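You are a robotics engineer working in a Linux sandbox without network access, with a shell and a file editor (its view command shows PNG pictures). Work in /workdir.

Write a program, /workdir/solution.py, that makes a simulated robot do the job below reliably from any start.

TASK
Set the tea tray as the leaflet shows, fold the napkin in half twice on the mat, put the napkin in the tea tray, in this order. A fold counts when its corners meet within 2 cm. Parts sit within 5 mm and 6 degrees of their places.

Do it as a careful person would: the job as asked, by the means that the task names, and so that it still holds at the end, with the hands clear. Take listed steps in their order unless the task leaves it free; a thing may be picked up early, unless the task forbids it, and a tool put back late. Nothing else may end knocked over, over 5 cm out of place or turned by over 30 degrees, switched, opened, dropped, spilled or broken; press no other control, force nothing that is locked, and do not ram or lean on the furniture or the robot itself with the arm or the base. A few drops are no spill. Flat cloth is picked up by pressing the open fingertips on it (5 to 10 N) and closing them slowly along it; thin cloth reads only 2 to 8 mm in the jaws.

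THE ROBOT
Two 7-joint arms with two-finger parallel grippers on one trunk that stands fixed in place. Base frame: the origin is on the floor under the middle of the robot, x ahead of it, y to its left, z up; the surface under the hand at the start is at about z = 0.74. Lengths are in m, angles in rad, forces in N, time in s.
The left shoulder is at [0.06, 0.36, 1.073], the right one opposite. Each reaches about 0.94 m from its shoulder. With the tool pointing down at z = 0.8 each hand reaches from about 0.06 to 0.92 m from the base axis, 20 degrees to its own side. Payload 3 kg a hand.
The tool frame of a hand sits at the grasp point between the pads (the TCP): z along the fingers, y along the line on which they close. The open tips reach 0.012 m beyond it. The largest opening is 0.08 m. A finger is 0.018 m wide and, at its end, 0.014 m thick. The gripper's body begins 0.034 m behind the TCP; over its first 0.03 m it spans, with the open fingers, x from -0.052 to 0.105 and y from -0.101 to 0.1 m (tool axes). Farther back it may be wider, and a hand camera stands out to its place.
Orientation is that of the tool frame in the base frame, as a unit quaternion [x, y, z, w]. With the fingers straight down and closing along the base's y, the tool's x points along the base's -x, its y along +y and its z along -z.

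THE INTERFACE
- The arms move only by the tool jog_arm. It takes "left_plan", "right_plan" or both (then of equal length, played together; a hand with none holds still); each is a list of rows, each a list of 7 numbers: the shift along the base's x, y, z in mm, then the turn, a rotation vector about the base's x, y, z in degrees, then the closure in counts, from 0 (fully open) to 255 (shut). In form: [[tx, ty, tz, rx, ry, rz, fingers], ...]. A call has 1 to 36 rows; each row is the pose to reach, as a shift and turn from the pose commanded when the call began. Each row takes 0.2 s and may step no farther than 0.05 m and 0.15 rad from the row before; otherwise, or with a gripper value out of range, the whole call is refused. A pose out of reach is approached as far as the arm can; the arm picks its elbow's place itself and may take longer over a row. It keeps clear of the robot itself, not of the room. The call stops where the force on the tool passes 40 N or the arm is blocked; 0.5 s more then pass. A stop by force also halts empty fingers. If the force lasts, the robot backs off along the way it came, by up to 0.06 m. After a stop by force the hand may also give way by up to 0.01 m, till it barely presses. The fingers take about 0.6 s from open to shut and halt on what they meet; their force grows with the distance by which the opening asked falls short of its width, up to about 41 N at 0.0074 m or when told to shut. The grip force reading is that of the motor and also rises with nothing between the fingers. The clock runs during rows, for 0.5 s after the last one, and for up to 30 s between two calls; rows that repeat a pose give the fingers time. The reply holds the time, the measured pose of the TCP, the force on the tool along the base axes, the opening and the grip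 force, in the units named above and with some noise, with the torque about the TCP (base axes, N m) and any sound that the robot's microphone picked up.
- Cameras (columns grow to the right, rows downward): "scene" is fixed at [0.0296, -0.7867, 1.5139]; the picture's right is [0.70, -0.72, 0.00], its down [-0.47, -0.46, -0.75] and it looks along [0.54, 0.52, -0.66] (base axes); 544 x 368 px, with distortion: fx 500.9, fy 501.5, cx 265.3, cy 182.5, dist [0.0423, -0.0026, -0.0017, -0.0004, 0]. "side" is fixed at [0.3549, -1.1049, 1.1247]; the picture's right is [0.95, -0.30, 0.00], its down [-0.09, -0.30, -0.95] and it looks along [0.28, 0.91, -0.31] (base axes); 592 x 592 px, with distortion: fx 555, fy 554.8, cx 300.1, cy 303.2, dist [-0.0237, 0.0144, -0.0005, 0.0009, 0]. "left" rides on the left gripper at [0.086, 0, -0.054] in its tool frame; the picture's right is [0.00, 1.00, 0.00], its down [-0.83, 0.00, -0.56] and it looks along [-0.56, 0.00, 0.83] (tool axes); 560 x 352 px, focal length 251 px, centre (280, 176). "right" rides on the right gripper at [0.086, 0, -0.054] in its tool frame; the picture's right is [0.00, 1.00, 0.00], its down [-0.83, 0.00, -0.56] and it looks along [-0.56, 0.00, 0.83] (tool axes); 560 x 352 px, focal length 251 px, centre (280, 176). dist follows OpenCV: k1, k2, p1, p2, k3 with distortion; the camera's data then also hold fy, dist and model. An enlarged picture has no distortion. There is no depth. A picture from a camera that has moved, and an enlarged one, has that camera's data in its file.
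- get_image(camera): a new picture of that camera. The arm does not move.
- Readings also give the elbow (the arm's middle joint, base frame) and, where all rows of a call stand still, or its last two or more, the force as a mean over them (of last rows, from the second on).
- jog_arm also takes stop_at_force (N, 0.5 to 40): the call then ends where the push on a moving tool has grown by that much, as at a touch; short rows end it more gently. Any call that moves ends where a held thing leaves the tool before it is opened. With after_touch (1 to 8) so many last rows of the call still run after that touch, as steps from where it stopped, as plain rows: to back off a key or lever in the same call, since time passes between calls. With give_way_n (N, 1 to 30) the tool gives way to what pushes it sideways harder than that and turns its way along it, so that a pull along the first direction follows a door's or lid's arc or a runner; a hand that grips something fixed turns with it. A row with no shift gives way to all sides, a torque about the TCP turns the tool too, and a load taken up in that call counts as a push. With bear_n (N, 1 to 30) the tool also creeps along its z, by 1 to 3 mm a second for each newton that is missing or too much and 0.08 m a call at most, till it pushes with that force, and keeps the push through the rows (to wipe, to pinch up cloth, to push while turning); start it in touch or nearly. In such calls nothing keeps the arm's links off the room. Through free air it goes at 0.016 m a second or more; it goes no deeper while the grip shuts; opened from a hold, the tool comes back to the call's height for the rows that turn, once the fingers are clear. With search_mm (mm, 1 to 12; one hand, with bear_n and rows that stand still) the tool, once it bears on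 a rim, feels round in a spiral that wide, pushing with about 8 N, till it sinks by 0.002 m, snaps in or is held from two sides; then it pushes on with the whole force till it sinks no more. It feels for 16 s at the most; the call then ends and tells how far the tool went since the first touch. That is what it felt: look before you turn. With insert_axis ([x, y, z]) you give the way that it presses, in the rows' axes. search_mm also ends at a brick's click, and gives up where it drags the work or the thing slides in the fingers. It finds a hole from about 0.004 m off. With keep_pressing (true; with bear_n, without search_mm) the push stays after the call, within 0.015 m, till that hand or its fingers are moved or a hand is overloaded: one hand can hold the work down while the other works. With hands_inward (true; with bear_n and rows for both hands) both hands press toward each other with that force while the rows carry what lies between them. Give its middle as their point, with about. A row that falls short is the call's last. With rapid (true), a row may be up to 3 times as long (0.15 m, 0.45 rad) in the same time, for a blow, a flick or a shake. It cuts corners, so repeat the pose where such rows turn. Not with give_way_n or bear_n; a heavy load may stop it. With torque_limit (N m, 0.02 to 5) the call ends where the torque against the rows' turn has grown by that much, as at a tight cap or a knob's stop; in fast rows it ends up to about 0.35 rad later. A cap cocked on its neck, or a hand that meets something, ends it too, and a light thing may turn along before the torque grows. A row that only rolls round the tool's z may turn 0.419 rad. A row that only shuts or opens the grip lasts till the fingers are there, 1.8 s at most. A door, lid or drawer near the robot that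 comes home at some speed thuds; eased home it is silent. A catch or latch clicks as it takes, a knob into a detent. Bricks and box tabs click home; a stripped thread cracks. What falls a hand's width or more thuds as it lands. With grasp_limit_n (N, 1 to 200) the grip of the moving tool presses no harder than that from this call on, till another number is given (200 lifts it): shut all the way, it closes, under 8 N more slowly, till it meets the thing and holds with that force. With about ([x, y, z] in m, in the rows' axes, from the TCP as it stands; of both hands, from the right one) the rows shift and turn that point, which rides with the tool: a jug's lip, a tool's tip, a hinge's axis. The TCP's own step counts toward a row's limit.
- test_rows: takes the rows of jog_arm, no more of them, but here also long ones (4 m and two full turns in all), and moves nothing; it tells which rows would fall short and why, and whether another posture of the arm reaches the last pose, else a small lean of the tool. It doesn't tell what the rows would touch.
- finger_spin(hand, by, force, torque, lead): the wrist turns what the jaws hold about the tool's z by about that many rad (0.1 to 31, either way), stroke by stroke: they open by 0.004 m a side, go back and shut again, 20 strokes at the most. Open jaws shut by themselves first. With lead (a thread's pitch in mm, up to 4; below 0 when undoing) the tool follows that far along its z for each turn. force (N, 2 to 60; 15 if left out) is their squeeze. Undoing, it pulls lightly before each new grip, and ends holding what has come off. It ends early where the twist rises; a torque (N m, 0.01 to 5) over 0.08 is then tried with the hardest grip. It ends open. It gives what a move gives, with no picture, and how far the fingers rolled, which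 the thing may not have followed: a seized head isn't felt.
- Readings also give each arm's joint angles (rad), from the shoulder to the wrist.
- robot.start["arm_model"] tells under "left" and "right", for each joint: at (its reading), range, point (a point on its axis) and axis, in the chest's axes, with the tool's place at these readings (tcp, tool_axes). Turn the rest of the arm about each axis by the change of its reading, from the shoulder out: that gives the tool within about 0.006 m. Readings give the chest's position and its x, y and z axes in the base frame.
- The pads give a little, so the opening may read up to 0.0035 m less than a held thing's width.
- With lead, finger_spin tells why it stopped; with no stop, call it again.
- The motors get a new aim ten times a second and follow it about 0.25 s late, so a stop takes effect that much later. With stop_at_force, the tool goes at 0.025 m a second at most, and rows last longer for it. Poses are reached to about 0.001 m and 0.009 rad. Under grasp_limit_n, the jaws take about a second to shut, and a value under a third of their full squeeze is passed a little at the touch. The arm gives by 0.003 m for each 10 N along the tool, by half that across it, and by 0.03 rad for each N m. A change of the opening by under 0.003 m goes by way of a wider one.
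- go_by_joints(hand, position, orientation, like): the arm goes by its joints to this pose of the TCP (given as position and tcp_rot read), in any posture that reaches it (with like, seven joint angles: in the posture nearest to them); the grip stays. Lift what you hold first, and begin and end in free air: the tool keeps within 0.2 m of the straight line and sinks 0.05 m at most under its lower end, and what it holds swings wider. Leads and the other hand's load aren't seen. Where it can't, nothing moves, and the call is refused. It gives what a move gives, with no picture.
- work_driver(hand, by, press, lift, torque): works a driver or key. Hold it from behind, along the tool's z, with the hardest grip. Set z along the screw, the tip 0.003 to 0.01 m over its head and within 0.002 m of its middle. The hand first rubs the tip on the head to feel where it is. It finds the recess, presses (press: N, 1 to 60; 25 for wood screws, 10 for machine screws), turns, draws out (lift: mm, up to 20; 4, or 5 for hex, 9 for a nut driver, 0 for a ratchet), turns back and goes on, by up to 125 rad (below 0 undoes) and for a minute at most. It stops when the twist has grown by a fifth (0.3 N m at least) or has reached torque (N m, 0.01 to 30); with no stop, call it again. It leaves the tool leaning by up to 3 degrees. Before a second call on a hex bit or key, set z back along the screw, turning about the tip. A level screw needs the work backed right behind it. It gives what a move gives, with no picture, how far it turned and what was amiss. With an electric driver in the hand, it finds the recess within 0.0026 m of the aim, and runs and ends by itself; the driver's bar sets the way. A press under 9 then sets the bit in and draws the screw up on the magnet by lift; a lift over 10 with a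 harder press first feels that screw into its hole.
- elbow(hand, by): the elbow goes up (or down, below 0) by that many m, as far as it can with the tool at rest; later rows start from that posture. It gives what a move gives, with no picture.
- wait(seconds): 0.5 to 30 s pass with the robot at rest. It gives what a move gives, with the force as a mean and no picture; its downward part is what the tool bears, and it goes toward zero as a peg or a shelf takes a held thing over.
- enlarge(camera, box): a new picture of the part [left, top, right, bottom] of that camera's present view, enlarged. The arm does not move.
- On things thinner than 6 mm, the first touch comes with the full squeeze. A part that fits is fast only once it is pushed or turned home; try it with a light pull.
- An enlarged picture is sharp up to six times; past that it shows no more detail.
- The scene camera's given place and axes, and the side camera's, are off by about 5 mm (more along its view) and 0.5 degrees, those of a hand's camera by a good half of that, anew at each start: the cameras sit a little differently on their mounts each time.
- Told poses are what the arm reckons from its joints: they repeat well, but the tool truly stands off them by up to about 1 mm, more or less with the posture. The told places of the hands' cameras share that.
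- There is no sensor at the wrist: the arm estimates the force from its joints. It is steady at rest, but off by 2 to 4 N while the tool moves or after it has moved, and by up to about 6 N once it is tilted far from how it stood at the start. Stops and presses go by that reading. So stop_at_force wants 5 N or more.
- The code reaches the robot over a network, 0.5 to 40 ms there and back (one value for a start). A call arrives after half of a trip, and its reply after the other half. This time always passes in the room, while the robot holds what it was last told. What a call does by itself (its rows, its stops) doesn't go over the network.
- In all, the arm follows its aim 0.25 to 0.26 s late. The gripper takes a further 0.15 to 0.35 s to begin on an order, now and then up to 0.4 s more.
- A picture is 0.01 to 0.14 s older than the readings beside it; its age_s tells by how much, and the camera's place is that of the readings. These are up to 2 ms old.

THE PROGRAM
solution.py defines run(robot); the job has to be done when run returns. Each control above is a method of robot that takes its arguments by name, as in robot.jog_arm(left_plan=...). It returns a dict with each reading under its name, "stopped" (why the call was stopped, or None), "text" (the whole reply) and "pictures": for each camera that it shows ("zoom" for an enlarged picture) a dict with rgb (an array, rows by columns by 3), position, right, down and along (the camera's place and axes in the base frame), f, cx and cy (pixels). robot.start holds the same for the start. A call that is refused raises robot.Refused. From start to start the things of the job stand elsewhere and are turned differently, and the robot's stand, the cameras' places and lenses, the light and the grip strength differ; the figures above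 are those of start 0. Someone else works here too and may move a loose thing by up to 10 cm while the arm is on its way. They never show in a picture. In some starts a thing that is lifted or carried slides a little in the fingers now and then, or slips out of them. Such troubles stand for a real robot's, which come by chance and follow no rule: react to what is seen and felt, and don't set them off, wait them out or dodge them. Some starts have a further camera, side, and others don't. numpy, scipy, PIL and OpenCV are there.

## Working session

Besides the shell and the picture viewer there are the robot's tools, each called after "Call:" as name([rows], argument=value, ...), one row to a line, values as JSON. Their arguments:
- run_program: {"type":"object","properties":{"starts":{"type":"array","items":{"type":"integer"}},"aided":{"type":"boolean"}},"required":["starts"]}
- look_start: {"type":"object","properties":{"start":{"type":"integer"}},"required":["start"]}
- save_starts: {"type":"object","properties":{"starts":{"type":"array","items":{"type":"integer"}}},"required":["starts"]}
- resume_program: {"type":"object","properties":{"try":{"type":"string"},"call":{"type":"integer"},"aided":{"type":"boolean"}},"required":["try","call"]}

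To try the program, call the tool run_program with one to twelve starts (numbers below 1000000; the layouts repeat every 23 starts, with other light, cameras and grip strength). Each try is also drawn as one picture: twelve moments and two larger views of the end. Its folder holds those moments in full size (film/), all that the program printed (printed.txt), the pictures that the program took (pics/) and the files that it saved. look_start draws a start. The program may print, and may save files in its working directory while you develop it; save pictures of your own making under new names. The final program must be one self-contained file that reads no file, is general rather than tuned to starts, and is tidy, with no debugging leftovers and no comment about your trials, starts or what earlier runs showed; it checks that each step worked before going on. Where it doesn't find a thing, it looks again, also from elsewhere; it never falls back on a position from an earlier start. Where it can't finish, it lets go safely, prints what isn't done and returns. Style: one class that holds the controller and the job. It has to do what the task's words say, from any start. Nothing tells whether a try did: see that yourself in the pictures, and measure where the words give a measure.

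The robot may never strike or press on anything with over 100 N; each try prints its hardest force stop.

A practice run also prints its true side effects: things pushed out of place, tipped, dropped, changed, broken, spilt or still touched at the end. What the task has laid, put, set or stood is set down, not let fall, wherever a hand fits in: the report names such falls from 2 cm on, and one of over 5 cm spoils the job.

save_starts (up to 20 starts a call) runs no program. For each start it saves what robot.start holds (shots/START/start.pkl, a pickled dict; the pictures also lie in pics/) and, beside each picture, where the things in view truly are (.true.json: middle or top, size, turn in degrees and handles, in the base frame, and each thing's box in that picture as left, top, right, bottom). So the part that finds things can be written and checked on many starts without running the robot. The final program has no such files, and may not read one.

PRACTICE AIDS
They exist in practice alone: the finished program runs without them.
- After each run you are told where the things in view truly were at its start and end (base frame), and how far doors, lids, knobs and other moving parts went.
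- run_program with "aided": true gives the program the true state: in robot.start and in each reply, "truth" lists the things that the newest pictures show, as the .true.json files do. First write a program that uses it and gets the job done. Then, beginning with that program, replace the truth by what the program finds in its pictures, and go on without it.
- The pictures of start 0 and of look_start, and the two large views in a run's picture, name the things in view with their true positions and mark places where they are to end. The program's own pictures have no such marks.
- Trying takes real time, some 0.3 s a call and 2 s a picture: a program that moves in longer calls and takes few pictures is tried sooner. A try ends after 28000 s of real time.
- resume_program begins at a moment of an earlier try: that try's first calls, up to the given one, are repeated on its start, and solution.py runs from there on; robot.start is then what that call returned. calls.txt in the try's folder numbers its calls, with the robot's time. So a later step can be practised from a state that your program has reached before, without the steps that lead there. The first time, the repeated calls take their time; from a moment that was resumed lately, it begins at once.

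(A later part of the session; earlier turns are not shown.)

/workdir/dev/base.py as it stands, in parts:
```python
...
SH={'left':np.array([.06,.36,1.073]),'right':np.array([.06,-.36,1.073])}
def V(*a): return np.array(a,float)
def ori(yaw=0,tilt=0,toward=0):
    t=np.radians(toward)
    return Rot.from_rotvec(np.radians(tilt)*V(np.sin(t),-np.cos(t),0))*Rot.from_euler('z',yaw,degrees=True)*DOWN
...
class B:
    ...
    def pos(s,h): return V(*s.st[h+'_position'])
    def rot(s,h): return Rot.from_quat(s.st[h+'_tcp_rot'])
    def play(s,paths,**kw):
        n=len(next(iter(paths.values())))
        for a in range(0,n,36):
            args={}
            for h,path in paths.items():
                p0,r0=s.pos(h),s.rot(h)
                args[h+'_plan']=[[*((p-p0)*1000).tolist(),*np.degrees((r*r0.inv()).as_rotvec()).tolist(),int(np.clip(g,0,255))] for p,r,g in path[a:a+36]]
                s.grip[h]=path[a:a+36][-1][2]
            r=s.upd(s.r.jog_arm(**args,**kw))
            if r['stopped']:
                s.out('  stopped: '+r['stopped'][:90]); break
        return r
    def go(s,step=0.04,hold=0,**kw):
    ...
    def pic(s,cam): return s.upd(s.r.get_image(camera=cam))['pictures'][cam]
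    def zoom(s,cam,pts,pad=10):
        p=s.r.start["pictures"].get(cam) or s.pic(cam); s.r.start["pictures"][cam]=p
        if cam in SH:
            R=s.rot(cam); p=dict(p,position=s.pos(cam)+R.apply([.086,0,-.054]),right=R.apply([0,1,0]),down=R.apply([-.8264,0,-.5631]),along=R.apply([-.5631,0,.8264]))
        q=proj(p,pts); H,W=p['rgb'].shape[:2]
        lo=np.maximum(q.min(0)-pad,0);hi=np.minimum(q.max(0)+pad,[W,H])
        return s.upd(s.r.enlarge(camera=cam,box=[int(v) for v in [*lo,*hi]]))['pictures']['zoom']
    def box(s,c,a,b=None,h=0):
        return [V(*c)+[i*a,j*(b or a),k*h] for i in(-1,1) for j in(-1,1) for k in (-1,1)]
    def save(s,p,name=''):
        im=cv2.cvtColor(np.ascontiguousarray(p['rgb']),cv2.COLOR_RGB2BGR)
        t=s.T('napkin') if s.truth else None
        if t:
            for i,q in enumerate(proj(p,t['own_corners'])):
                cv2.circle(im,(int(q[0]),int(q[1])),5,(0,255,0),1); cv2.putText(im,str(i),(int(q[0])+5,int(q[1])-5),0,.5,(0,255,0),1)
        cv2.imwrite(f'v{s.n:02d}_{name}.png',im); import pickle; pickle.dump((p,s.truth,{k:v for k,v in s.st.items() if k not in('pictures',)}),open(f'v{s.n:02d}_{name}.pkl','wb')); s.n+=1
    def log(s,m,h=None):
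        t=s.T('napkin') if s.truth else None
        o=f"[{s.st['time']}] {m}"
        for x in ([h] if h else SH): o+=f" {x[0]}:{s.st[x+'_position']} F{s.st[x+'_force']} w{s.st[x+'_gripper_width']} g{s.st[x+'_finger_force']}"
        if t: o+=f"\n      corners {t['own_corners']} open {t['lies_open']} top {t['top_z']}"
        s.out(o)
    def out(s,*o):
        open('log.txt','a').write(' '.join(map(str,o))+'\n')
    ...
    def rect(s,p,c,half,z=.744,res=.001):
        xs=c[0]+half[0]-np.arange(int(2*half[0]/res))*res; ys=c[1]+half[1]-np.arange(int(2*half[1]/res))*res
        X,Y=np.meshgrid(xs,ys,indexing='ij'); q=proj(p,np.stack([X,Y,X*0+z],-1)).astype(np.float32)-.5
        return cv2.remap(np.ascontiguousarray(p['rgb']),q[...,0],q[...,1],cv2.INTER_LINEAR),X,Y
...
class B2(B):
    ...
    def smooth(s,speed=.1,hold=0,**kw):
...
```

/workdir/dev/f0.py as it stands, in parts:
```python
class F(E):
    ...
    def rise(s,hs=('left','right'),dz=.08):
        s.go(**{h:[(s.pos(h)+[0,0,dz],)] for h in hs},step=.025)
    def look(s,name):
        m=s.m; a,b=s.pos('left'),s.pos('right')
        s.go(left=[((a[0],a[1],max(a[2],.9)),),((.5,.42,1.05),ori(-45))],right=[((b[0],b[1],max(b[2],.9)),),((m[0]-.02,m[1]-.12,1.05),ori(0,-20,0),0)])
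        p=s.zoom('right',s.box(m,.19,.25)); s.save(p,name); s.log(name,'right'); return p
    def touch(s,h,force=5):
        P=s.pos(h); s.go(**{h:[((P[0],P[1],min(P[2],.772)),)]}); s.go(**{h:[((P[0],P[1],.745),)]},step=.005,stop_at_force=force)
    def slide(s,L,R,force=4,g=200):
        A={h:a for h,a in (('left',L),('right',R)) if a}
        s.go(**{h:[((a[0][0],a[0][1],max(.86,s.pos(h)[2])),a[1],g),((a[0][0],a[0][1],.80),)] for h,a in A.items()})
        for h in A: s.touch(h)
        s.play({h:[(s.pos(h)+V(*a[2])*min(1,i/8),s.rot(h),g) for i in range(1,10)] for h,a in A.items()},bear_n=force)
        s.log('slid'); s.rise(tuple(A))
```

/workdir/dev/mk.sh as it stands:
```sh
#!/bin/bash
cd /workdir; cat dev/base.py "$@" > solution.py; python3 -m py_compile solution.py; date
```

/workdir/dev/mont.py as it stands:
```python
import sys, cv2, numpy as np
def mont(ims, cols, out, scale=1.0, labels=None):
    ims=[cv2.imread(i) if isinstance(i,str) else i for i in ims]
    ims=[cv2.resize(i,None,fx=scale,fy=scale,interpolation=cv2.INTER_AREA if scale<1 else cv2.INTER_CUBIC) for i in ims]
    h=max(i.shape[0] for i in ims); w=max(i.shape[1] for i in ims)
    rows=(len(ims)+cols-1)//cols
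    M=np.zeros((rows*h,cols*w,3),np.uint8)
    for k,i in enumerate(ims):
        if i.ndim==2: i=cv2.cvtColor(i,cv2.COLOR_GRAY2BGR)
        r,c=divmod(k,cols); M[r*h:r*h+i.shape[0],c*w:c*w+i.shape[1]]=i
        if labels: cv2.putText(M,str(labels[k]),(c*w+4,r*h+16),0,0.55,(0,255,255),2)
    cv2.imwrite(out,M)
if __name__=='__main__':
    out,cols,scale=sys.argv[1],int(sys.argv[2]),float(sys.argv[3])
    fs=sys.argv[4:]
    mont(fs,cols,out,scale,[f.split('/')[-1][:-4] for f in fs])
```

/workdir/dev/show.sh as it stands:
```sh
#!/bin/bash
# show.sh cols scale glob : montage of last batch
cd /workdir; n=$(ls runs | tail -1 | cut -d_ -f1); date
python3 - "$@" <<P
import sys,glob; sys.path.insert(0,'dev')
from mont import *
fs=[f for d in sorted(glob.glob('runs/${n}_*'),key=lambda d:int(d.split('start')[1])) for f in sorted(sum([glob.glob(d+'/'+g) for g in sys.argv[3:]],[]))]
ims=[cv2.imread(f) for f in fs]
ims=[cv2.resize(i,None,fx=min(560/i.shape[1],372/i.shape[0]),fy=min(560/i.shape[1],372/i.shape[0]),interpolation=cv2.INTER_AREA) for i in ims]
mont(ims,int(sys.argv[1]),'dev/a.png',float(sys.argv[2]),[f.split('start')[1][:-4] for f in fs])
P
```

View /workdir/dev/a.png

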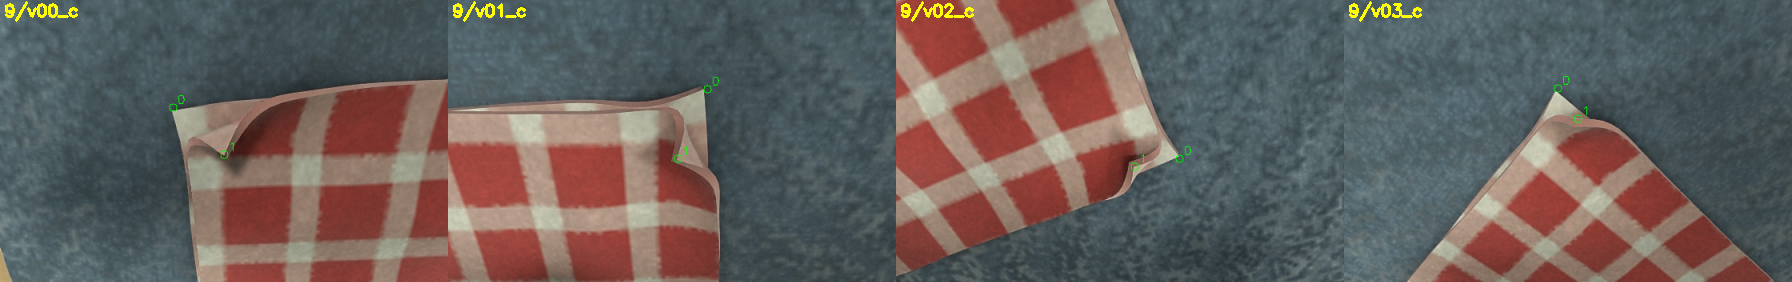

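```bash
cd /workdir; cat >> dev/f0.py <<'P'
    def close(s,h,g,sh,force=6,rows=8):
        P,Q=s.pos(h),s.rot(h)
        s.play({h:[(P+V(*sh)*min(1,(i+1)/rows),Q,min(255,g+(255-g)*(i+1)/rows)) for i in range(rows+2)]},bear_n=force)
def roll(R,deg,toward):
    t=np.radians(toward); return Rot.from_rotvec(np.radians(deg)*V(np.sin(t),-np.cos(t),0))*R
P
cat > dev/f2.py <<'P'
W=50; MODE='flip'
def run(robot):
    s=F(robot); m=s.m; g=255*(1-W/80)
    RL,RR=ori(-180,-14,0),ori(0,14,0); xl,xr=.603,.465
    def two(*w,**k): s.smooth(left=[((xl,y,z),RL) for y,z in w],right=[((xr,y,z),RR) for y,z in w],**k)
    def shots(n):
        s.log(n); s.save(s.pic('right'),n)
    s.go(right=[((.42,.05,.92),RR,g),((xr,.2,.85),)],left=[((.6,.35,1.0),RL,g),((xl+.02,.24,.87),)])
    yl,yr=.268+.004-W/2000,.254+.004-W/2000
    s.go(left=[((xl,yl,.79),roll(RL,2,-90))],right=[((xr,yr,.79),roll(RR,2,-90))])
    for h in SH: s.touch(h,6); s.close(h,g,(0,-W/2000,0),7)
    shots('pinched')
    y0=s.pos('right')[1]
    if MODE=='flip':
        two((y0-.02,.81),(y0-.08,.87),(y0-.16,.88),(y0-.23,.83),(-.082+W/1000,.772),speed=.08)
    shots('landed')
    s.play({h:[(s.pos(h)+[0,-.004*i,0],s.rot(h),255-i*16) for i in range(1,9)] for h in SH})
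    shots('open')
    s.go(**{h:[(s.pos(h)+[0,-.07,0],)] for h in SH},step=.01); shots('swept')
    s.rise()
    s.go(left=[((.6,.35,.95),ori(-90))],right=[((.45,-.05,.95),)])
    s.look('fold2')
P
dev/mk.sh dev/f0.py dev/f2.py
```

```text
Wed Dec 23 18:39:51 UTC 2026
```

Call:
resume_program(try="018_start9", call=112, aided=true)

```text
start 9: the program ran to its end; ended at 286 s after 20 calls; force stops 0; side effects: none; picture: runs/024_start9/film.png
truly, at the start (base frame, m): tea tray middle [0.512, -0.371, 0.751], turned -162.0 degrees; tea caddy middle [0.826, 0.295, 0.776], turned -46.0 degrees; sugar tin middle [0.432, 0.463, 0.767], turned 3.0 degrees; milk powder tin middle [0.66, 0.414, 0.765], turned -51.0 degrees; enamel cup middle [0.539, 0.498, 0.771], turned 101.0 degrees; napkin middle [0.502, 0.113, 0.76], its own corners [[0.448, 0.207, 0.744], [0.479, 0.094, 0.744], [0.543, -0.033, 0.744], [0.547, 0.193, 0.744]], 31% lying open; mat top [0.52, 0.095, 0.743], turned -90.0 degrees; tea tray top [0.548, -0.36, 0.746], turned -162.0 degrees; tea tray leaflet middle [0.849, -0.033, 0.873], turned -99.0 degrees
truly, at the end (base frame, m): tea tray middle [0.512, -0.371, 0.751], turned -162.0 degrees; tea caddy middle [0.826, 0.295, 0.776], turned -46.0 degrees; sugar tin middle [0.432, 0.463, 0.767], turned 3.0 degrees; milk powder tin middle [0.66, 0.414, 0.765], turned -51.0 degrees; enamel cup middle [0.539, 0.498, 0.771], turned 101.0 degrees; napkin middle [0.546, -0.011, 0.747], its own corners [[0.466, -0.08, 0.744], [0.461, -0.074, 0.748], [0.466, -0.116, 0.753], [0.605, 0.048, 0.758]], 28% lying open; mat top [0.52, 0.095, 0.743], turned -90.0 degrees; tea tray top [0.548, -0.36, 0.746], turned -162.0 degrees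; tea tray leaflet middle [0.849, -0.033, 0.873], turned -99.0 degrees
```

```bash
cd /workdir; dev/show.sh 3 0.8 'v*.png'; cut -c1-200 runs/024*/log.txt
```

```text
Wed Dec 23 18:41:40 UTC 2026
  stopped: stopped in row 5 (left hand): the force on the tool changed by as much as was asked; the c
  stopped: stopped in row 5 (right hand): the force on the tool changed by as much as was asked; the 
[269.6] pinched l:[0.6035, 0.2228, 0.7587] F[2.9, 1.2, -0.4] w0.0018 g21.8 r:[0.4663, 0.2085, 0.7581] F[-1.7, 2.1, 5.8] w0.0018 g22.1
      corners [[0.466, -0.08, 0.744], [0.476, -0.063, 0.759], [0.474, 0.225, 0.746], [0.466, 0.229, 0.743]] open 0.48 top 0.768
[275.3] landed l:[0.6032, -0.032, 0.7722] F[0.8, 0.7, 0.4] w0.0018 g21.8 r:[0.465, -0.0331, 0.7707] F[-0.6, -1.4, 6.0] w0.0018 g22.3
      corners [[0.466, -0.08, 0.745], [0.474, -0.061, 0.759], [0.48, -0.023, 0.746], [0.587, 0.109, 0.754]] open 0.27 top 0.782
[277.5] open l:[0.6029, -0.0636, 0.7716] F[3.1, 0.2, 0.6] w0.04 g0.1 r:[0.4648, -0.065, 0.7687] F[-1.1, -0.4, -0.2] w0.0406 g0.0
      corners [[0.466, -0.08, 0.744], [0.465, -0.07, 0.756], [0.47, -0.033, 0.747], [0.588, 0.108, 0.753]] open 0.26 top 0.777
[279.6] swept l:[0.6027, -0.1327, 0.7714] F[2.0, 1.5, -0.7] w0.0402 g0.1 r:[0.4648, -0.1349, 0.7683] F[-2.2, -1.0, -1.2] w0.0406 g0.1
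      corners [[0.466, -0.08, 0.744], [0.463, -0.074, 0.752], [0.475, -0.102, 0.773], [0.605, 0.054, 0.761]] open 0.29 top 0.773
[286.3] fold2 r:[0.4996, -0.0254, 1.0505] F[-0.1, 0.3, -0.1] w0.0795 g0.0
      corners [[0.466, -0.08, 0.744], [0.461, -0.074, 0.748], [0.466, -0.116, 0.753], [0.605, 0.048, 0.758]] open 0.28 top 0.771
```

View /workdir/dev/a.png

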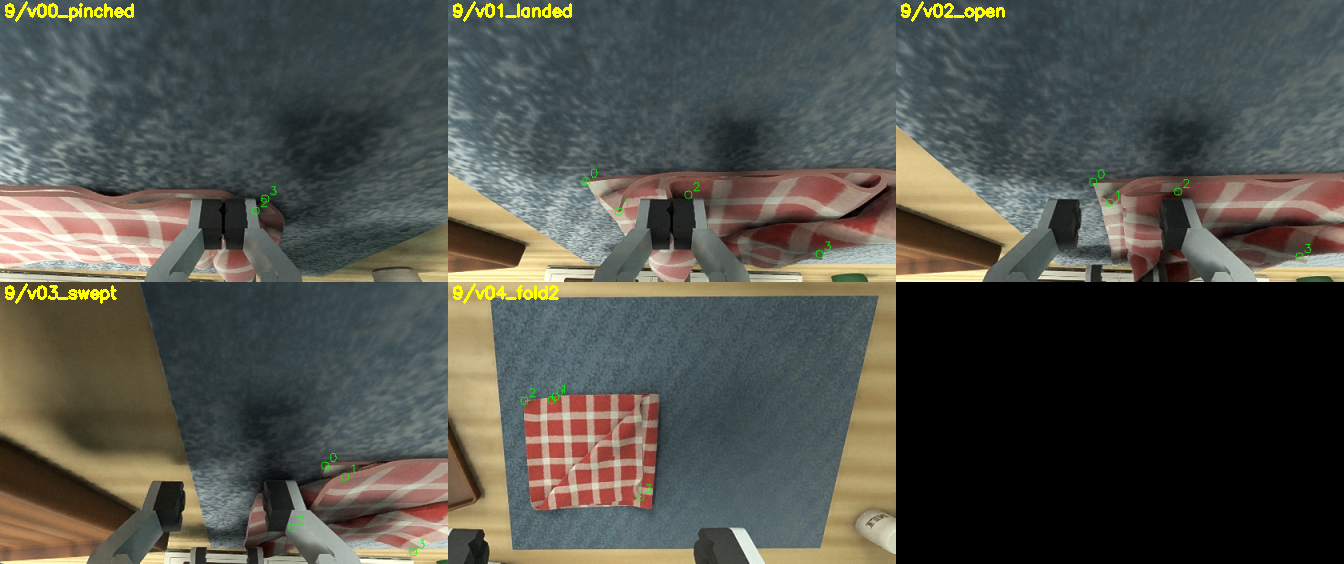

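```bash
cd /workdir; cat > dev/f2.py <<'P'
def run(robot):
    s=F(robot); m=s.m
    s.go(right=[((.5,-.2,1.0),ori(90))],left=[((.5,.35,1.0),ori(-90))])
    s.slide(((.55,.2),ori(-90),(.012,0,0)),((.55,-.02),ori(90),(.008,-.003,0)))
    s.look('slid')
    a=2.4; RL,RR=ori(-180+a,-14,a),ori(a,14,a); W={'left':66,'right':50}; G={h:255*(1-W[h]/80) for h in W}
    def shots(n):
        s.log(n); s.save(s.pic('right'),n)
    s.go(right=[((.42,.05,.92),RR,G['right']),((.463,.084,.85),)],left=[((.6,.35,1.0),RL,G['left']),((.64,.091,.87),)])
    s.go(left=[((.618,.091,.79),)],right=[((.463,.084,.79),)])
    for h in SH: s.touch(h,6)
    shots('down')
    s.play({h:[(s.pos(h),s.rot(h),min(255,G[h]+(255-G[h])*i/7)) for i in range(1,10)] for h in SH},bear_n=6)
    shots('pinched')
    y=.088; xl,xr=.618,.463
    def two(*w,**k): s.smooth(left=[((xl,y,z),RL) for y,z in w],right=[((xr,y-.006,z),RR) for y,z in w],**k)
    two((y,.93),speed=.06,hold=3); shots('hang')
    two((y+.05,.89),(y+.17,.772),speed=.07); shots('landed')
    s.play({h:[(s.pos(h)+[0,.002*i,0],s.rot(h),255-i*20) for i in range(1,7)] for h in SH})
    s.rise()
    s.go(left=[((.6,.35,.95),ori(-90))],right=[((.45,.05,.95),)])
    s.look('fold2')
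P
dev/mk.sh dev/f0.py dev/f2.py
```

```text
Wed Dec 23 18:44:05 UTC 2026
```

Call:
resume_program(try="018_start9", call=112, aided=true)

```text
start 9: the program ran to its end; ended at 306 s after 29 calls; force stops 0; side effects: none; picture: runs/025_start9/film.png
truly, at the start (base frame, m): tea tray middle [0.512, -0.371, 0.751], turned -162.0 degrees; tea caddy middle [0.826, 0.295, 0.776], turned -46.0 degrees; sugar tin middle [0.432, 0.463, 0.767], turned 3.0 degrees; milk powder tin middle [0.66, 0.414, 0.765], turned -51.0 degrees; enamel cup middle [0.539, 0.498, 0.771], turned 101.0 degrees; napkin middle [0.502, 0.113, 0.76], its own corners [[0.448, 0.207, 0.744], [0.479, 0.094, 0.744], [0.543, -0.033, 0.744], [0.547, 0.193, 0.744]], 31% lying open; mat top [0.52, 0.095, 0.743], turned -90.0 degrees; tea tray top [0.548, -0.36, 0.746], turned -162.0 degrees; tea tray leaflet middle [0.849, -0.033, 0.873], turned -99.0 degrees
truly, at the end (base frame, m): tea tray middle [0.512, -0.371, 0.751], turned -162.0 degrees; tea caddy middle [0.826, 0.295, 0.776], turned -46.0 degrees; sugar tin middle [0.432, 0.463, 0.767], turned 3.0 degrees; milk powder tin middle [0.66, 0.414, 0.765], turned -51.0 degrees; enamel cup middle [0.539, 0.498, 0.771], turned 101.0 degrees; napkin middle [0.539, 0.189, 0.748], its own corners [[0.472, 0.107, 0.746], [0.497, 0.117, 0.762], [0.457, 0.109, 0.744], [0.442, 0.11, 0.744]], 27% lying open; mat top [0.52, 0.095, 0.743], turned -90.0 degrees; tea tray top [0.548, -0.36, 0.746], turned -162.0 degrees; tea tray leaflet middle [0.849, -0.033, 0.873], turned -99.0 degrees
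```

```bash
cd /workdir; dev/show.sh 3 0.9 'v*.png'; grep -v "stopped in row" runs/025*/log.txt | cut -c1-200 
```

```text
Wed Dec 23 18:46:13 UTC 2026
[267.1] slid l:[0.5614, 0.2004, 0.7569] F[-1.0, -0.3, 3.2] w0.0173 g0.8 r:[0.5574, -0.0226, 0.7568] F[-3.9, 0.8, 4.9] w0.0174 g0.1
      corners [[0.47, -0.085, 0.744], [0.486, -0.069, 0.759], [0.465, 0.254, 0.744], [0.449, 0.252, 0.744]] open 0.51 top 0.759
[271.9] slid r:[0.5009, -0.0246, 1.0508] F[0.9, 1.7, 0.8] w0.0795 g0.1
      corners [[0.47, -0.085, 0.744], [0.486, -0.068, 0.759], [0.465, 0.254, 0.744], [0.449, 0.252, 0.744]] open 0.51 top 0.759
[284.9] down l:[0.6184, 0.0902, 0.7584] F[0.9, 1.5, -0.6] w0.0666 g0.1 r:[0.463, 0.0831, 0.7584] F[-2.5, 0.2, 0.6] w0.0498 g0.0
      corners [[0.47, -0.085, 0.744], [0.486, -0.068, 0.759], [0.464, 0.254, 0.744], [0.448, 0.251, 0.744]] open 0.51 top 0.759
[289.5] pinched l:[0.6183, 0.0893, 0.7582] F[2.2, 0.0, 4.7] w0.0029 g10.5 r:[0.4638, 0.084, 0.7581] F[-2.7, -0.7, 5.5] w0.0018 g21.8
      corners [[0.471, -0.062, 0.744], [0.495, -0.053, 0.76], [0.46, 0.242, 0.744], [0.45, 0.236, 0.744]] open 0.45 top 0.768
[293.8] hang l:[0.6177, 0.0894, 0.9266] F[1.0, 0.4, -2.8] w0.0029 g10.2 r:[0.4628, 0.0814, 0.926] F[-1.7, -0.7, -0.3] w0.0018 g21.3
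      corners [[0.472, 0.071, 0.763], [0.496, 0.058, 0.776], [0.459, 0.087, 0.752], [0.442, 0.093, 0.759]] open 0.07 top 0.931
[298.0] landed l:[0.6178, 0.2577, 0.7719] F[2.1, -0.5, 0.2] w0.0029 g10.1 r:[0.4632, 0.2521, 0.7724] F[-1.6, -0.6, 0.9] w0.0018 g21.3
      corners [[0.471, 0.106, 0.746], [0.496, 0.116, 0.762], [0.457, 0.109, 0.744], [0.442, 0.11, 0.744]] open 0.26 top 0.777
[306.3] fold2 r:[0.4998, -0.0248, 1.0511] F[-0.5, -0.2, 1.5] w0.08 g0.0
      corners [[0.472, 0.107, 0.746], [0.497, 0.117, 0.762], [0.457, 0.109, 0.744], [0.442, 0.11, 0.744]] open 0.27 top 0.771
```

View /workdir/dev/a.png

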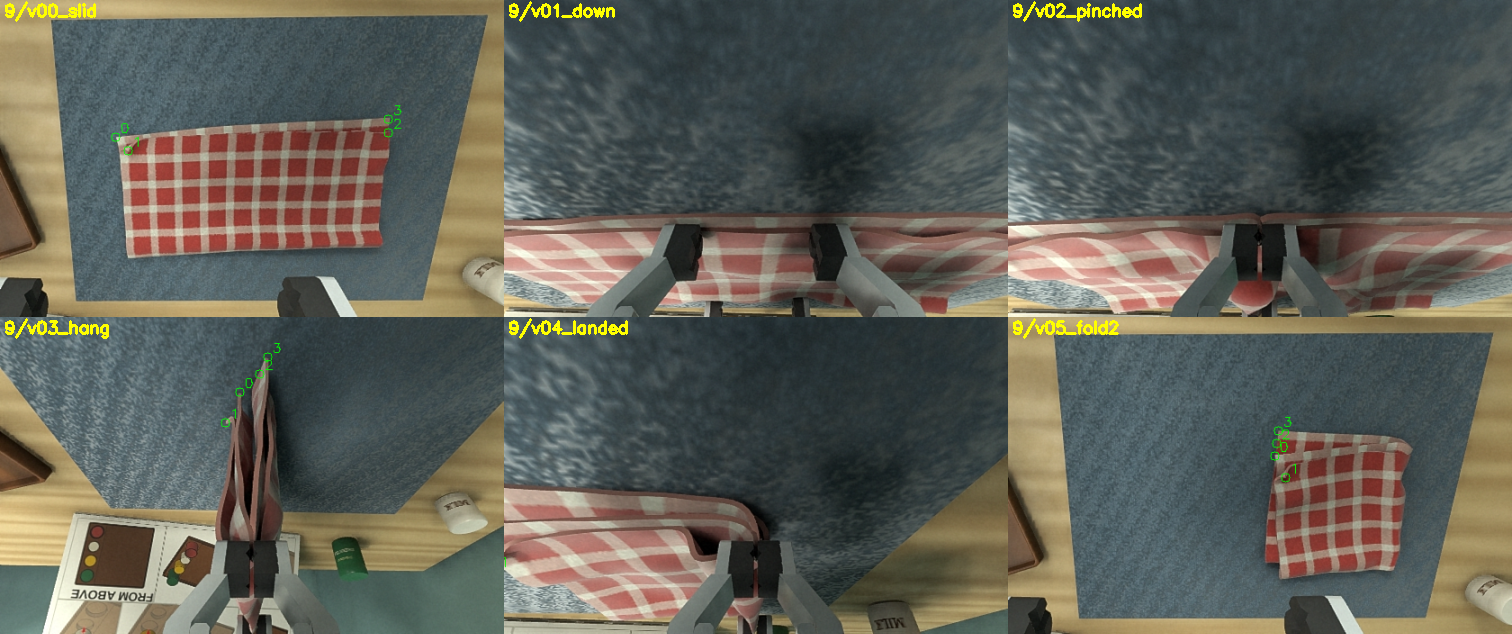

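```bash
cd /workdir; cat > dev/rv.py <<'P'
import pickle,cv2,numpy as np,sys
exec(open('dev/base.py').read())
def rv(f,half=.19,res=.0006,z=.748,pts=()):
    p,t,st=pickle.load(open(f,'rb')); n=[x for x in t if x['name']=='napkin'][0]
    im,X,Y=B.rect(None,p,n['centre'],(half,half),z=z,res=res)
    im=cv2.cvtColor(im,cv2.COLOR_RGB2BGR)
    for i,c in enumerate(n['own_corners']+list(pts)):
        q=(int((Y[0,0]-c[1])/res),int((X[0,0]-c[0])/res)); cv2.circle(im,q,4,(0,255,0),1); cv2.putText(im,str(i),(q[0]+4,q[1]-4),0,.5,(0,255,0),1)
    return im
if __name__=='__main__':
    from mont import mont
    mont([rv(f) for f in sys.argv[3:]],int(sys.argv[1]),'dev/b.png',float(sys.argv[2]),[f[5:-4] for f in sys.argv[3:]])
P
python3 - <<'P'
import sys; sys.path.insert(0,'dev')
from rv import *
cv2.imwrite('dev/b.png',np.hstack([rv('runs/025_start9/v00_slid.pkl',pts=[(.618,.09),(.463,.083)]),rv('runs/025_start9/v05_fold2.pkl',z=.752)]))
P
cat runs/025_start9/calls.txt | sed -n 112,142p | tr '\n' ';'
```

```text
112 253.5 s enlarge;113 256.7 s jog_arm;114 259.6 s jog_arm;115 260.3 s jog_arm;116 261.9 s jog_arm;117 263.1 s jog_arm;118 264.7 s jog_arm;119 267.1 s jog_arm;120 268.4 s jog_arm;121 271.9 s jog_arm;122 271.9 s get_image;123 272.0 s enlarge;124 278.5 s jog_arm;125 280.4 s jog_arm;126 281.1 s jog_arm;127 282.7 s jog_arm;128 283.4 s jog_arm;129 284.9 s jog_arm;130 284.9 s get_image;131 289.5 s jog_arm;132 289.5 s get_image;133 293.8 s jog_arm;134 293.8 s get_image;135 298.0 s jog_arm;136 298.0 s get_image;137 299.8 s jog_arm;138 301.2 s jog_arm;139 304.2 s jog_arm;140 306.3 s jog_arm;141 306.3 s enlarge;
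```

View /workdir/dev/b.png

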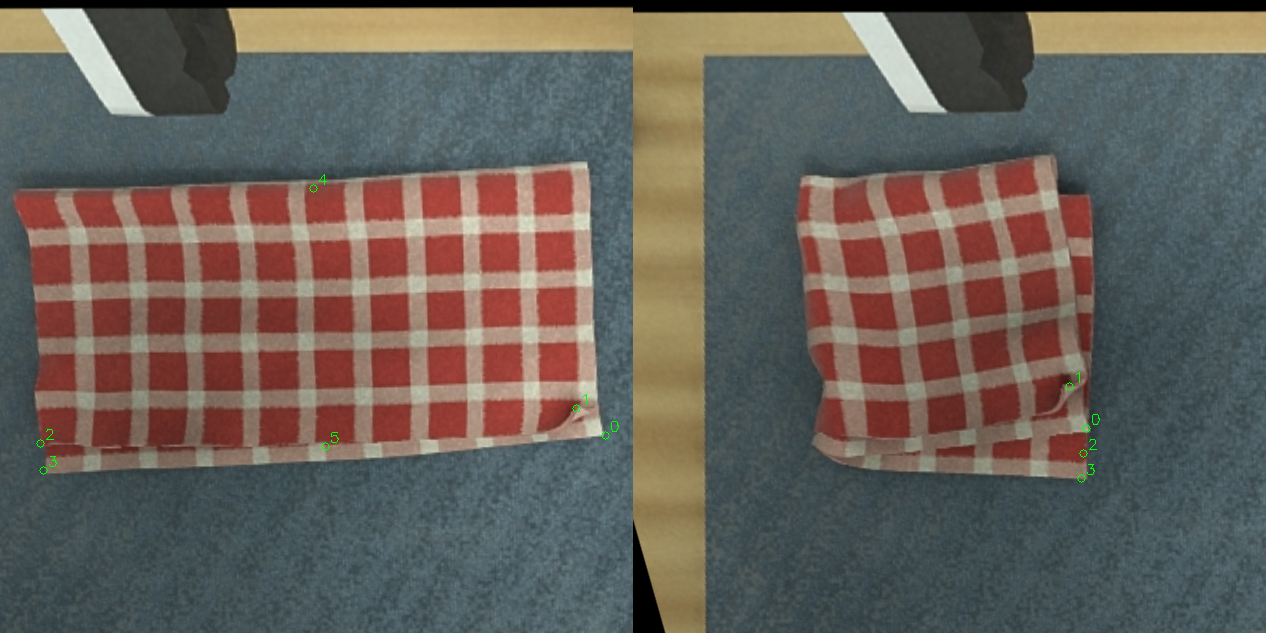

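```bash
cd /workdir; cat > dev/f2.py <<'P'
def run(robot):
    s=F(robot); m=s.m
    s.go(right=[((.5,-.3,1.0),ori(45))],left=[((.6,.2,.95),ori(8))])
    s.slide(((.628,.146),ori(8),(-.024,-.018,0)),None,g=235)
    s.out(s.st['left_torque'])
    s.look('slid')
    s.go(right=[((.5,-.3,1.0),ori(45))],left=[((.6,.3,.95),ori(0))])
    w=76; g=255*(1-w/80); R=roll(ori(0),2,-90)
    s.go(left=[((.535,.28+.004-w/2000,.8),R,g)]); s.touch('left',6); s.out(s.st['left_torque'],s.st['left_force'])
    s.close('left',g,(0,-w/2000,0),7,10); s.log('pinched','left'); s.save(s.pic('left'),'pinch')
    y=s.pos('left')[1]
    s.go(right=[((.52,-.2,.92),ori(90,55,90))])
    s.smooth(left=[((.535,y-.03,.85),ori(0)),((.535,y-.08,.93),)],speed=.07,hold=3); s.log('hang','left'); s.save(s.zoom('scene',s.box([.535,y-.08,.85],.1,.1,.1)),'hang'); s.save(s.zoom('right',s.box([.535,y-.08,.85],.1,.1,.1)),'hang')
    s.smooth(left=[((.535,y-.04,.87),),((.535,y+.05,.768),)],speed=.07); s.log('landed','left')
    P=s.pos('left'); s.play({'left':[(P+[0,.038*i/8,0],ori(0),255-30*i) for i in range(1,9)]})
    s.rise(('left',)); s.look('moved')
P
dev/mk.sh dev/f0.py dev/f2.py
```

```text
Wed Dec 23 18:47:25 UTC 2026
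```

Call:
resume_program(try="025_start9", call=141, aided=true)

```text
start 9: the program ran to its end; ended at 352 s after 25 calls; force stops 0; side effects: none; picture: runs/026_start9/film.png
truly, at the start (base frame, m): tea tray middle [0.512, -0.371, 0.751], turned -162.0 degrees; tea caddy middle [0.826, 0.295, 0.776], turned -46.0 degrees; sugar tin middle [0.432, 0.463, 0.767], turned 3.0 degrees; milk powder tin middle [0.66, 0.414, 0.765], turned -51.0 degrees; enamel cup middle [0.539, 0.498, 0.771], turned 101.0 degrees; napkin middle [0.502, 0.113, 0.76], its own corners [[0.448, 0.207, 0.744], [0.479, 0.094, 0.744], [0.543, -0.033, 0.744], [0.547, 0.193, 0.744]], 31% lying open; mat top [0.52, 0.095, 0.743], turned -90.0 degrees; tea tray top [0.548, -0.36, 0.746], turned -162.0 degrees; tea tray leaflet middle [0.849, -0.033, 0.873], turned -99.0 degrees
truly, at the end (base frame, m): tea tray middle [0.512, -0.371, 0.751], turned -162.0 degrees; tea caddy middle [0.826, 0.295, 0.776], turned -46.0 degrees; sugar tin middle [0.432, 0.463, 0.767], turned 3.0 degrees; milk powder tin middle [0.66, 0.414, 0.765], turned -51.0 degrees; enamel cup middle [0.539, 0.498, 0.771], turned 101.0 degrees; napkin middle [0.535, 0.227, 0.753], its own corners [[0.475, 0.14, 0.744], [0.505, 0.148, 0.758], [0.445, 0.168, 0.744], [0.45, 0.148, 0.744]], 23% lying open; mat top [0.52, 0.095, 0.743], turned -90.0 degrees; tea tray top [0.548, -0.36, 0.746], turned -162.0 degrees; tea tray leaflet middle [0.849, -0.033, 0.873], turned -99.0 degrees
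```

```bash
cd /workdir; dev/show.sh 3 0.9 'v*.png'; grep -v "stopped in row" runs/026*/log.txt | cut -c1-200 
```

```text
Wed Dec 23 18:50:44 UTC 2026
[317.6] slid l:[0.6051, 0.1274, 0.7579] F[2.5, 2.3, 3.9] w0.0059 g0.1 r:[0.5004, -0.299, 0.999] F[-2.2, -0.7, -0.9] w0.08 g0.0
      corners [[0.46, 0.107, 0.746], [0.483, 0.114, 0.761], [0.454, 0.109, 0.744], [0.439, 0.11, 0.744]] open 0.26 top 0.77
[0.01, -0.05, -0.06]
[322.4] slid r:[0.4997, -0.0269, 1.0508] F[-0.2, 1.7, -0.7] w0.08 g0.1
      corners [[0.46, 0.107, 0.746], [0.483, 0.114, 0.761], [0.454, 0.109, 0.744], [0.439, 0.11, 0.744]] open 0.27 top 0.77
[-0.06, 0.08, 0.12] [1.2, 0.6, 1.2]
[332.7] pinched l:[0.5364, 0.2082, 0.7573] F[0.2, 2.4, 5.3] w0.0038 g22.1
      corners [[0.47, 0.094, 0.744], [0.496, 0.107, 0.761], [0.454, 0.106, 0.744], [0.448, 0.096, 0.745]] open 0.22 top 0.781
[339.5] hang l:[0.5337, 0.1273, 0.9269] F[1.5, 0.1, -1.8] w0.0035 g22.2
      corners [[0.465, 0.093, 0.795], [0.497, 0.095, 0.811], [0.45, 0.122, 0.777], [0.452, 0.116, 0.774]] open 0.07 top 0.95
[343.3] landed l:[0.5356, 0.2582, 0.7686] F[1.9, -0.9, 0.5] w0.0037 g21.5
      corners [[0.475, 0.139, 0.744], [0.51, 0.148, 0.759], [0.445, 0.169, 0.744], [0.451, 0.149, 0.744]] open 0.2 top 0.792
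[351.5] moved r:[0.5001, -0.0238, 1.0499] F[0.1, -0.6, 2.1] w0.08 g0.1
      corners [[0.475, 0.14, 0.744], [0.505, 0.148, 0.758], [0.445, 0.168, 0.744], [0.45, 0.148, 0.744]] open 0.23 top 0.779
```

View /workdir/dev/a.png

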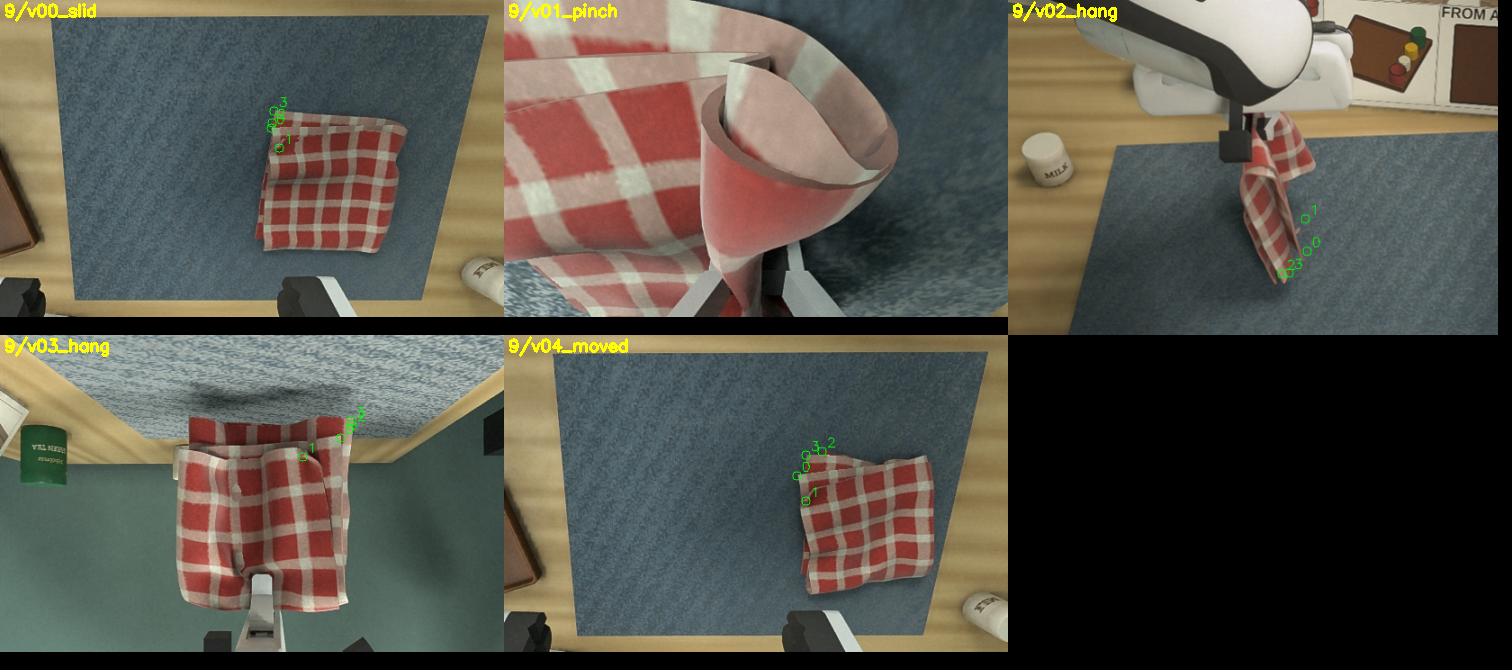

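```bash
cd /workdir; cat > dev/f2.py <<'P'
def run(robot):
    s=F(robot); m=s.m
    a=2.4; RL,RR=ori(-180+a,-14,a),ori(180+a,28,a); W={'left':43,'right':43}; G={h:255*(1-W[h]/80) for h in W}
    def shots(n):
        s.log(n); s.out(s.st['left_torque'],s.st['right_torque']); s.save(s.pic('right'),n)
    s.go(right=[((.42,-.1,.95),ori(90),G['right']),((.42,0,.92),RR),((.455,.084,.85),)],left=[((.6,.35,1.0),ori(-90),G['left']),((.6,.35,1.0),RL),((.65,.091,.87),)])
    s.go(left=[((.618,.091,.79),)],right=[((.455,.084,.79),)])
    for h in SH: s.touch(h,6)
    shots('down')
    s.play({h:[(s.pos(h),s.rot(h),min(255,G[h]+(255-G[h])*i/7)) for i in range(1,10)] for h in SH},bear_n=7)
    shots('pinched')
    y=.088; xl,xr=.618,.455
    def two(*w,**k): s.smooth(left=[((xl,y,z),RL) for y,z in w],right=[((xr,y-.006,z),RR) for y,z in w],**k)
    two((y,.90),(y-.02,.94),(y-.10,.94),speed=.07,hold=3); shots('hang')
    two((y-.04,.89),(y+.09,.785),(y+.14,.77),speed=.07); shots('landed')
    s.play({h:[(s.pos(h)+[0,.002*i,0],s.rot(h),255-i*20) for i in range(1,7)] for h in SH})
    s.rise()
    s.go(left=[((.6,.35,.95),ori(-90))],right=[((.45,.05,.95),ori(90))])
    s.look('fold2')
P
dev/mk.sh dev/f0.py dev/f2.py
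```

```text
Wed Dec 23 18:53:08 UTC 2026
```

Call:
resume_program(try="025_start9", call=123, aided=true)

```text
start 9: the program ran to its end; ended at 309 s after 19 calls; force stops 1, the hardest at 40 N; side effects: none; picture: runs/027_start9/film.png
truly, at the start (base frame, m): tea tray middle [0.512, -0.371, 0.751], turned -162.0 degrees; tea caddy middle [0.826, 0.295, 0.776], turned -46.0 degrees; sugar tin middle [0.432, 0.463, 0.767], turned 3.0 degrees; milk powder tin middle [0.66, 0.414, 0.765], turned -51.0 degrees; enamel cup middle [0.539, 0.498, 0.771], turned 101.0 degrees; napkin middle [0.502, 0.113, 0.76], its own corners [[0.448, 0.207, 0.744], [0.479, 0.094, 0.744], [0.543, -0.033, 0.744], [0.547, 0.193, 0.744]], 31% lying open; mat top [0.52, 0.095, 0.743], turned -90.0 degrees; tea tray top [0.548, -0.36, 0.746], turned -162.0 degrees; tea tray leaflet middle [0.849, -0.033, 0.873], turned -99.0 degrees
truly, at the end (base frame, m): tea tray middle [0.512, -0.371, 0.751], turned -162.0 degrees; tea caddy middle [0.826, 0.295, 0.776], turned -46.0 degrees; sugar tin middle [0.432, 0.463, 0.767], turned 3.0 degrees; milk powder tin middle [0.66, 0.414, 0.765], turned -51.0 degrees; enamel cup middle [0.539, 0.498, 0.771], turned 101.0 degrees; napkin middle [0.542, 0.088, 0.745], its own corners [[0.473, -0.084, 0.744], [0.49, -0.066, 0.759], [0.469, 0.253, 0.744], [0.453, 0.25, 0.744]], 50% lying open; mat top [0.52, 0.095, 0.743], turned -90.0 degrees; tea tray top [0.548, -0.36, 0.746], turned -162.0 degrees; tea tray leaflet middle [0.849, -0.033, 0.873], turned -99.0 degrees
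```

```bash
cd /workdir; dev/show.sh 3 0.9 'v*.png'; grep -v "stopped in row" runs/027*/log.txt | cut -c1-200 
```

```text
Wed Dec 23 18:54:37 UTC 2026
[286.5] down l:[0.6186, 0.0906, 0.7581] F[0.5, 0.5, -1.2] w0.043 g0.1 r:[0.4558, 0.0845, 0.7584] F[-1.9, 0.5, -0.6] w0.0435 g0.1
      corners [[0.47, -0.085, 0.744], [0.486, -0.068, 0.759], [0.465, 0.254, 0.744], [0.449, 0.252, 0.744]] open 0.51 top 0.76
[-0.13, -0.04, -0.08] [0.18, -0.2, -0.04]
[288.9] pinched l:[0.6187, 0.0905, 0.7579] F[2.7, 0.6, 1.5] w0.0251 g0.1 r:[0.4562, 0.0837, 0.7579] F[-2.5, -0.3, -0.4] w0.0211 g0.1
      corners [[0.473, -0.084, 0.744], [0.49, -0.066, 0.759], [0.469, 0.253, 0.744], [0.453, 0.25, 0.744]] open 0.5 top 0.761
[-0.05, 0.15, -0.13] [0.15, -0.28, 0.05]
[294.3] hang l:[0.6175, -0.0121, 0.9397] F[0.8, 0.3, -0.9] w0.0 g17.0 r:[0.4555, -0.0173, 0.9399] F[-3.0, -0.3, -1.7] w0.0 g16.2
      corners [[0.473, -0.084, 0.744], [0.49, -0.066, 0.759], [0.469, 0.253, 0.744], [0.453, 0.25, 0.744]] open 0.5 top 0.761
[-0.11, 0.1, -0.02] [0.24, -0.19, -0.04]
[299.5] landed l:[0.6187, 0.2281, 0.7704] F[1.4, 1.2, 0.4] w0.0 g16.9 r:[0.4545, 0.2216, 0.7697] F[-1.2, -1.2, -0.8] w0.0 g16.6
      corners [[0.473, -0.084, 0.744], [0.49, -0.066, 0.759], [0.469, 0.253, 0.744], [0.453, 0.25, 0.744]] open 0.5 top 0.761
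[-0.06, 0.01, -0.1] [0.27, -0.28, -0.24]
[309.0] fold2 r:[0.5, -0.0252, 1.0502] F[-0.3, 1.1, 1.2] w0.0798 g0.0
      corners [[0.473, -0.084, 0.744], [0.49, -0.066, 0.759], [0.469, 0.253, 0.744], [0.453, 0.25, 0.744]] open 0.5 top 0.761
```

View /workdir/dev/a.png

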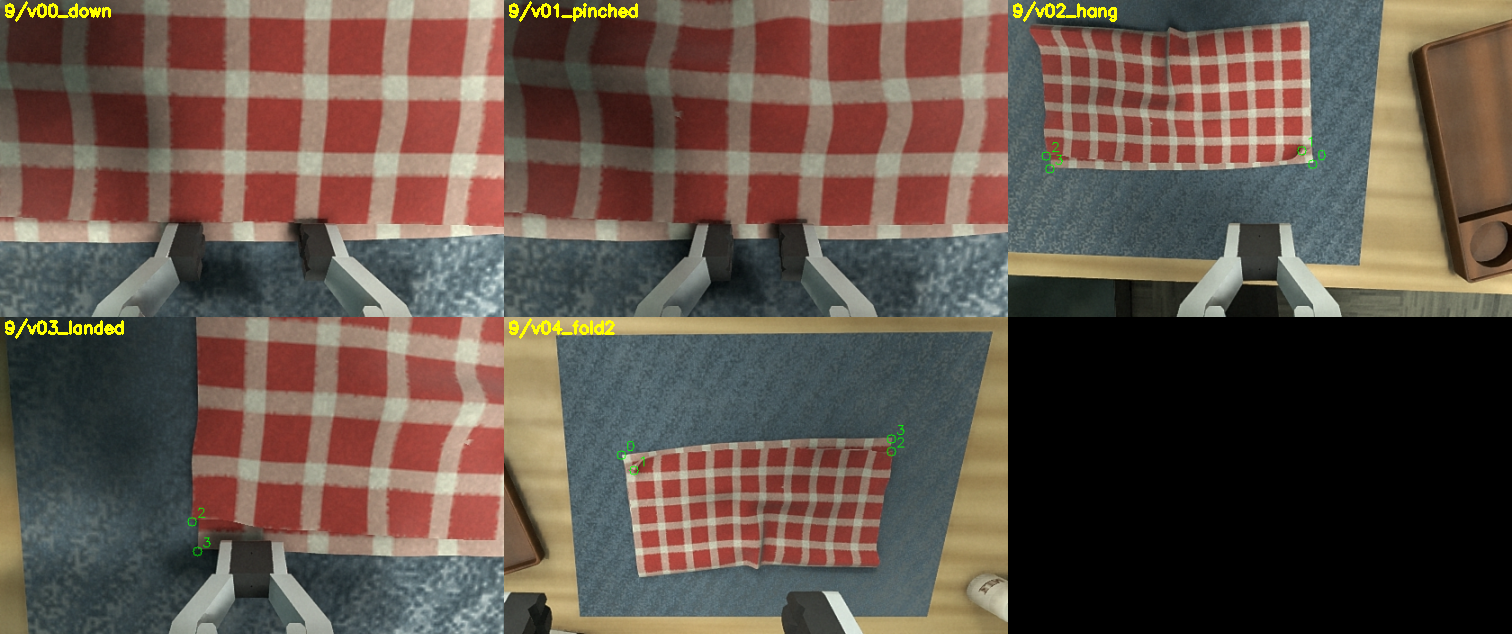

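```bash
cd /workdir; grep -n "stopped" runs/027*/log.txt;  cat runs/027_start9/calls.txt | sed -n 123,142p | tr '\n' ';'; python3 - <<'P'
import pickle
for f in ('v00_down','v01_pinched'):
    p,t,st=pickle.load(open(f'runs/027_start9/{f}.pkl','rb')); print(st['stopped']); 
    for k in ('left_joint angles','right_joint angles','left_elbow','right_elbow'): print(k,st[k])
P
```

```text
1:  stopped: stopped in row 5 (left hand): the force on the tool changed by as much as was asked; the c
2:  stopped: stopped in row 5 (right hand): the force on the tool changed by as much as was asked; the 
6:  stopped: stopped in row 3 (right hand): the force on the tool passed its limit at 40 N (the reading
123 272.0 s enlarge;124 280.1 s jog_arm;125 282.0 s jog_arm;126 282.7 s jog_arm;127 284.2 s jog_arm;128 285.0 s jog_arm;129 286.5 s jog_arm;130 286.5 s get_image;131 288.9 s jog_arm;132 288.9 s get_image;133 294.3 s jog_arm;134 294.3 s get_image;135 299.5 s jog_arm;136 299.5 s get_image;137 301.2 s jog_arm;138 302.6 s jog_arm;139 305.7 s jog_arm;140 309.0 s jog_arm;141 309.0 s get_image;142 309.1 s enlarge;None
left_joint angles [0.023, 0.859, 0.449, 1.705, -0.312, 0.883, -2.505]
right_joint angles [0.799, 0.658, 0.024, 2.042, -1.347, 0.354, -1.103]
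left_elbow [0.3469, 0.318, 1.2229]
right_elbow [0.2391, -0.1731, 1.272]
None
left_joint angles [0.023, 0.857, 0.449, 1.709, -0.314, 0.878, -2.501]
right_joint angles [0.796, 0.66, 0.023, 2.044, -1.351, 0.349, -1.103]
left_elbow [0.3469, 0.318, 1.2229]
right_elbow [0.24, -0.174, 1.2719]
```

```bash
cd /workdir; sed -i "s/r\['stopped'\]\[:90\]/(r['stopped'][:60] if 'as much as' in r['stopped'] else r['stopped'])/" dev/base.py; python3 - <<'P'
s=open('dev/f2.py').read()
a=s.index("    s.go(right=[((.42,-.1"); b=s.index("    s.play({h:[(s.pos(h),s.rot(h),min(255")
s=s[:a]+s[b:]
s=s.replace("bear_n=7)","bear_n=7,insert_axis=[0,0,-1]); s.out(s.st['text'])").replace("    y=.088;","    if min(s.st[h+'_gripper_width'] for h in SH)<.0008 or s.st['stopped']: return\n    y=.088;")
open('dev/f2.py','w').write(s)
P
dev/mk.sh dev/f0.py dev/f2.py
```

```text
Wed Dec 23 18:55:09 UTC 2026
```

Call:
resume_program(try="027_start9", call=130, aided=true)

```text
start 9: the program ran to its end; ended at 311 s after 11 calls; force stops 1, the hardest at 40 N; side effects: none; picture: runs/028_start9/film.png
truly, at the start (base frame, m): tea tray middle [0.512, -0.371, 0.751], turned -162.0 degrees; tea caddy middle [0.826, 0.295, 0.776], turned -46.0 degrees; sugar tin middle [0.432, 0.463, 0.767], turned 3.0 degrees; milk powder tin middle [0.66, 0.414, 0.765], turned -51.0 degrees; enamel cup middle [0.539, 0.498, 0.771], turned 101.0 degrees; napkin middle [0.502, 0.113, 0.76], its own corners [[0.448, 0.207, 0.744], [0.479, 0.094, 0.744], [0.543, -0.033, 0.744], [0.547, 0.193, 0.744]], 31% lying open; mat top [0.52, 0.095, 0.743], turned -90.0 degrees; tea tray top [0.548, -0.36, 0.746], turned -162.0 degrees; tea tray leaflet middle [0.849, -0.033, 0.873], turned -99.0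 degrees
truly, at the end (base frame, m): tea tray middle [0.512, -0.371, 0.751], turned -162.0 degrees; tea caddy middle [0.826, 0.295, 0.776], turned -46.0 degrees; sugar tin middle [0.432, 0.463, 0.767], turned 3.0 degrees; milk powder tin middle [0.66, 0.414, 0.765], turned -51.0 degrees; enamel cup middle [0.539, 0.498, 0.771], turned 101.0 degrees; napkin middle [0.587, 0.133, 0.755], its own corners [[0.556, 0.029, 0.755], [0.546, 0.048, 0.756], [0.595, 0.047, 0.743], [0.578, 0.054, 0.744]], 21% lying open; mat top [0.52, 0.095, 0.743], turned -90.0 degrees; tea tray top [0.548, -0.36, 0.746], turned -162.0 degrees; tea tray leaflet middle [0.849, -0.033, 0.873], turned -99.0 degrees
```

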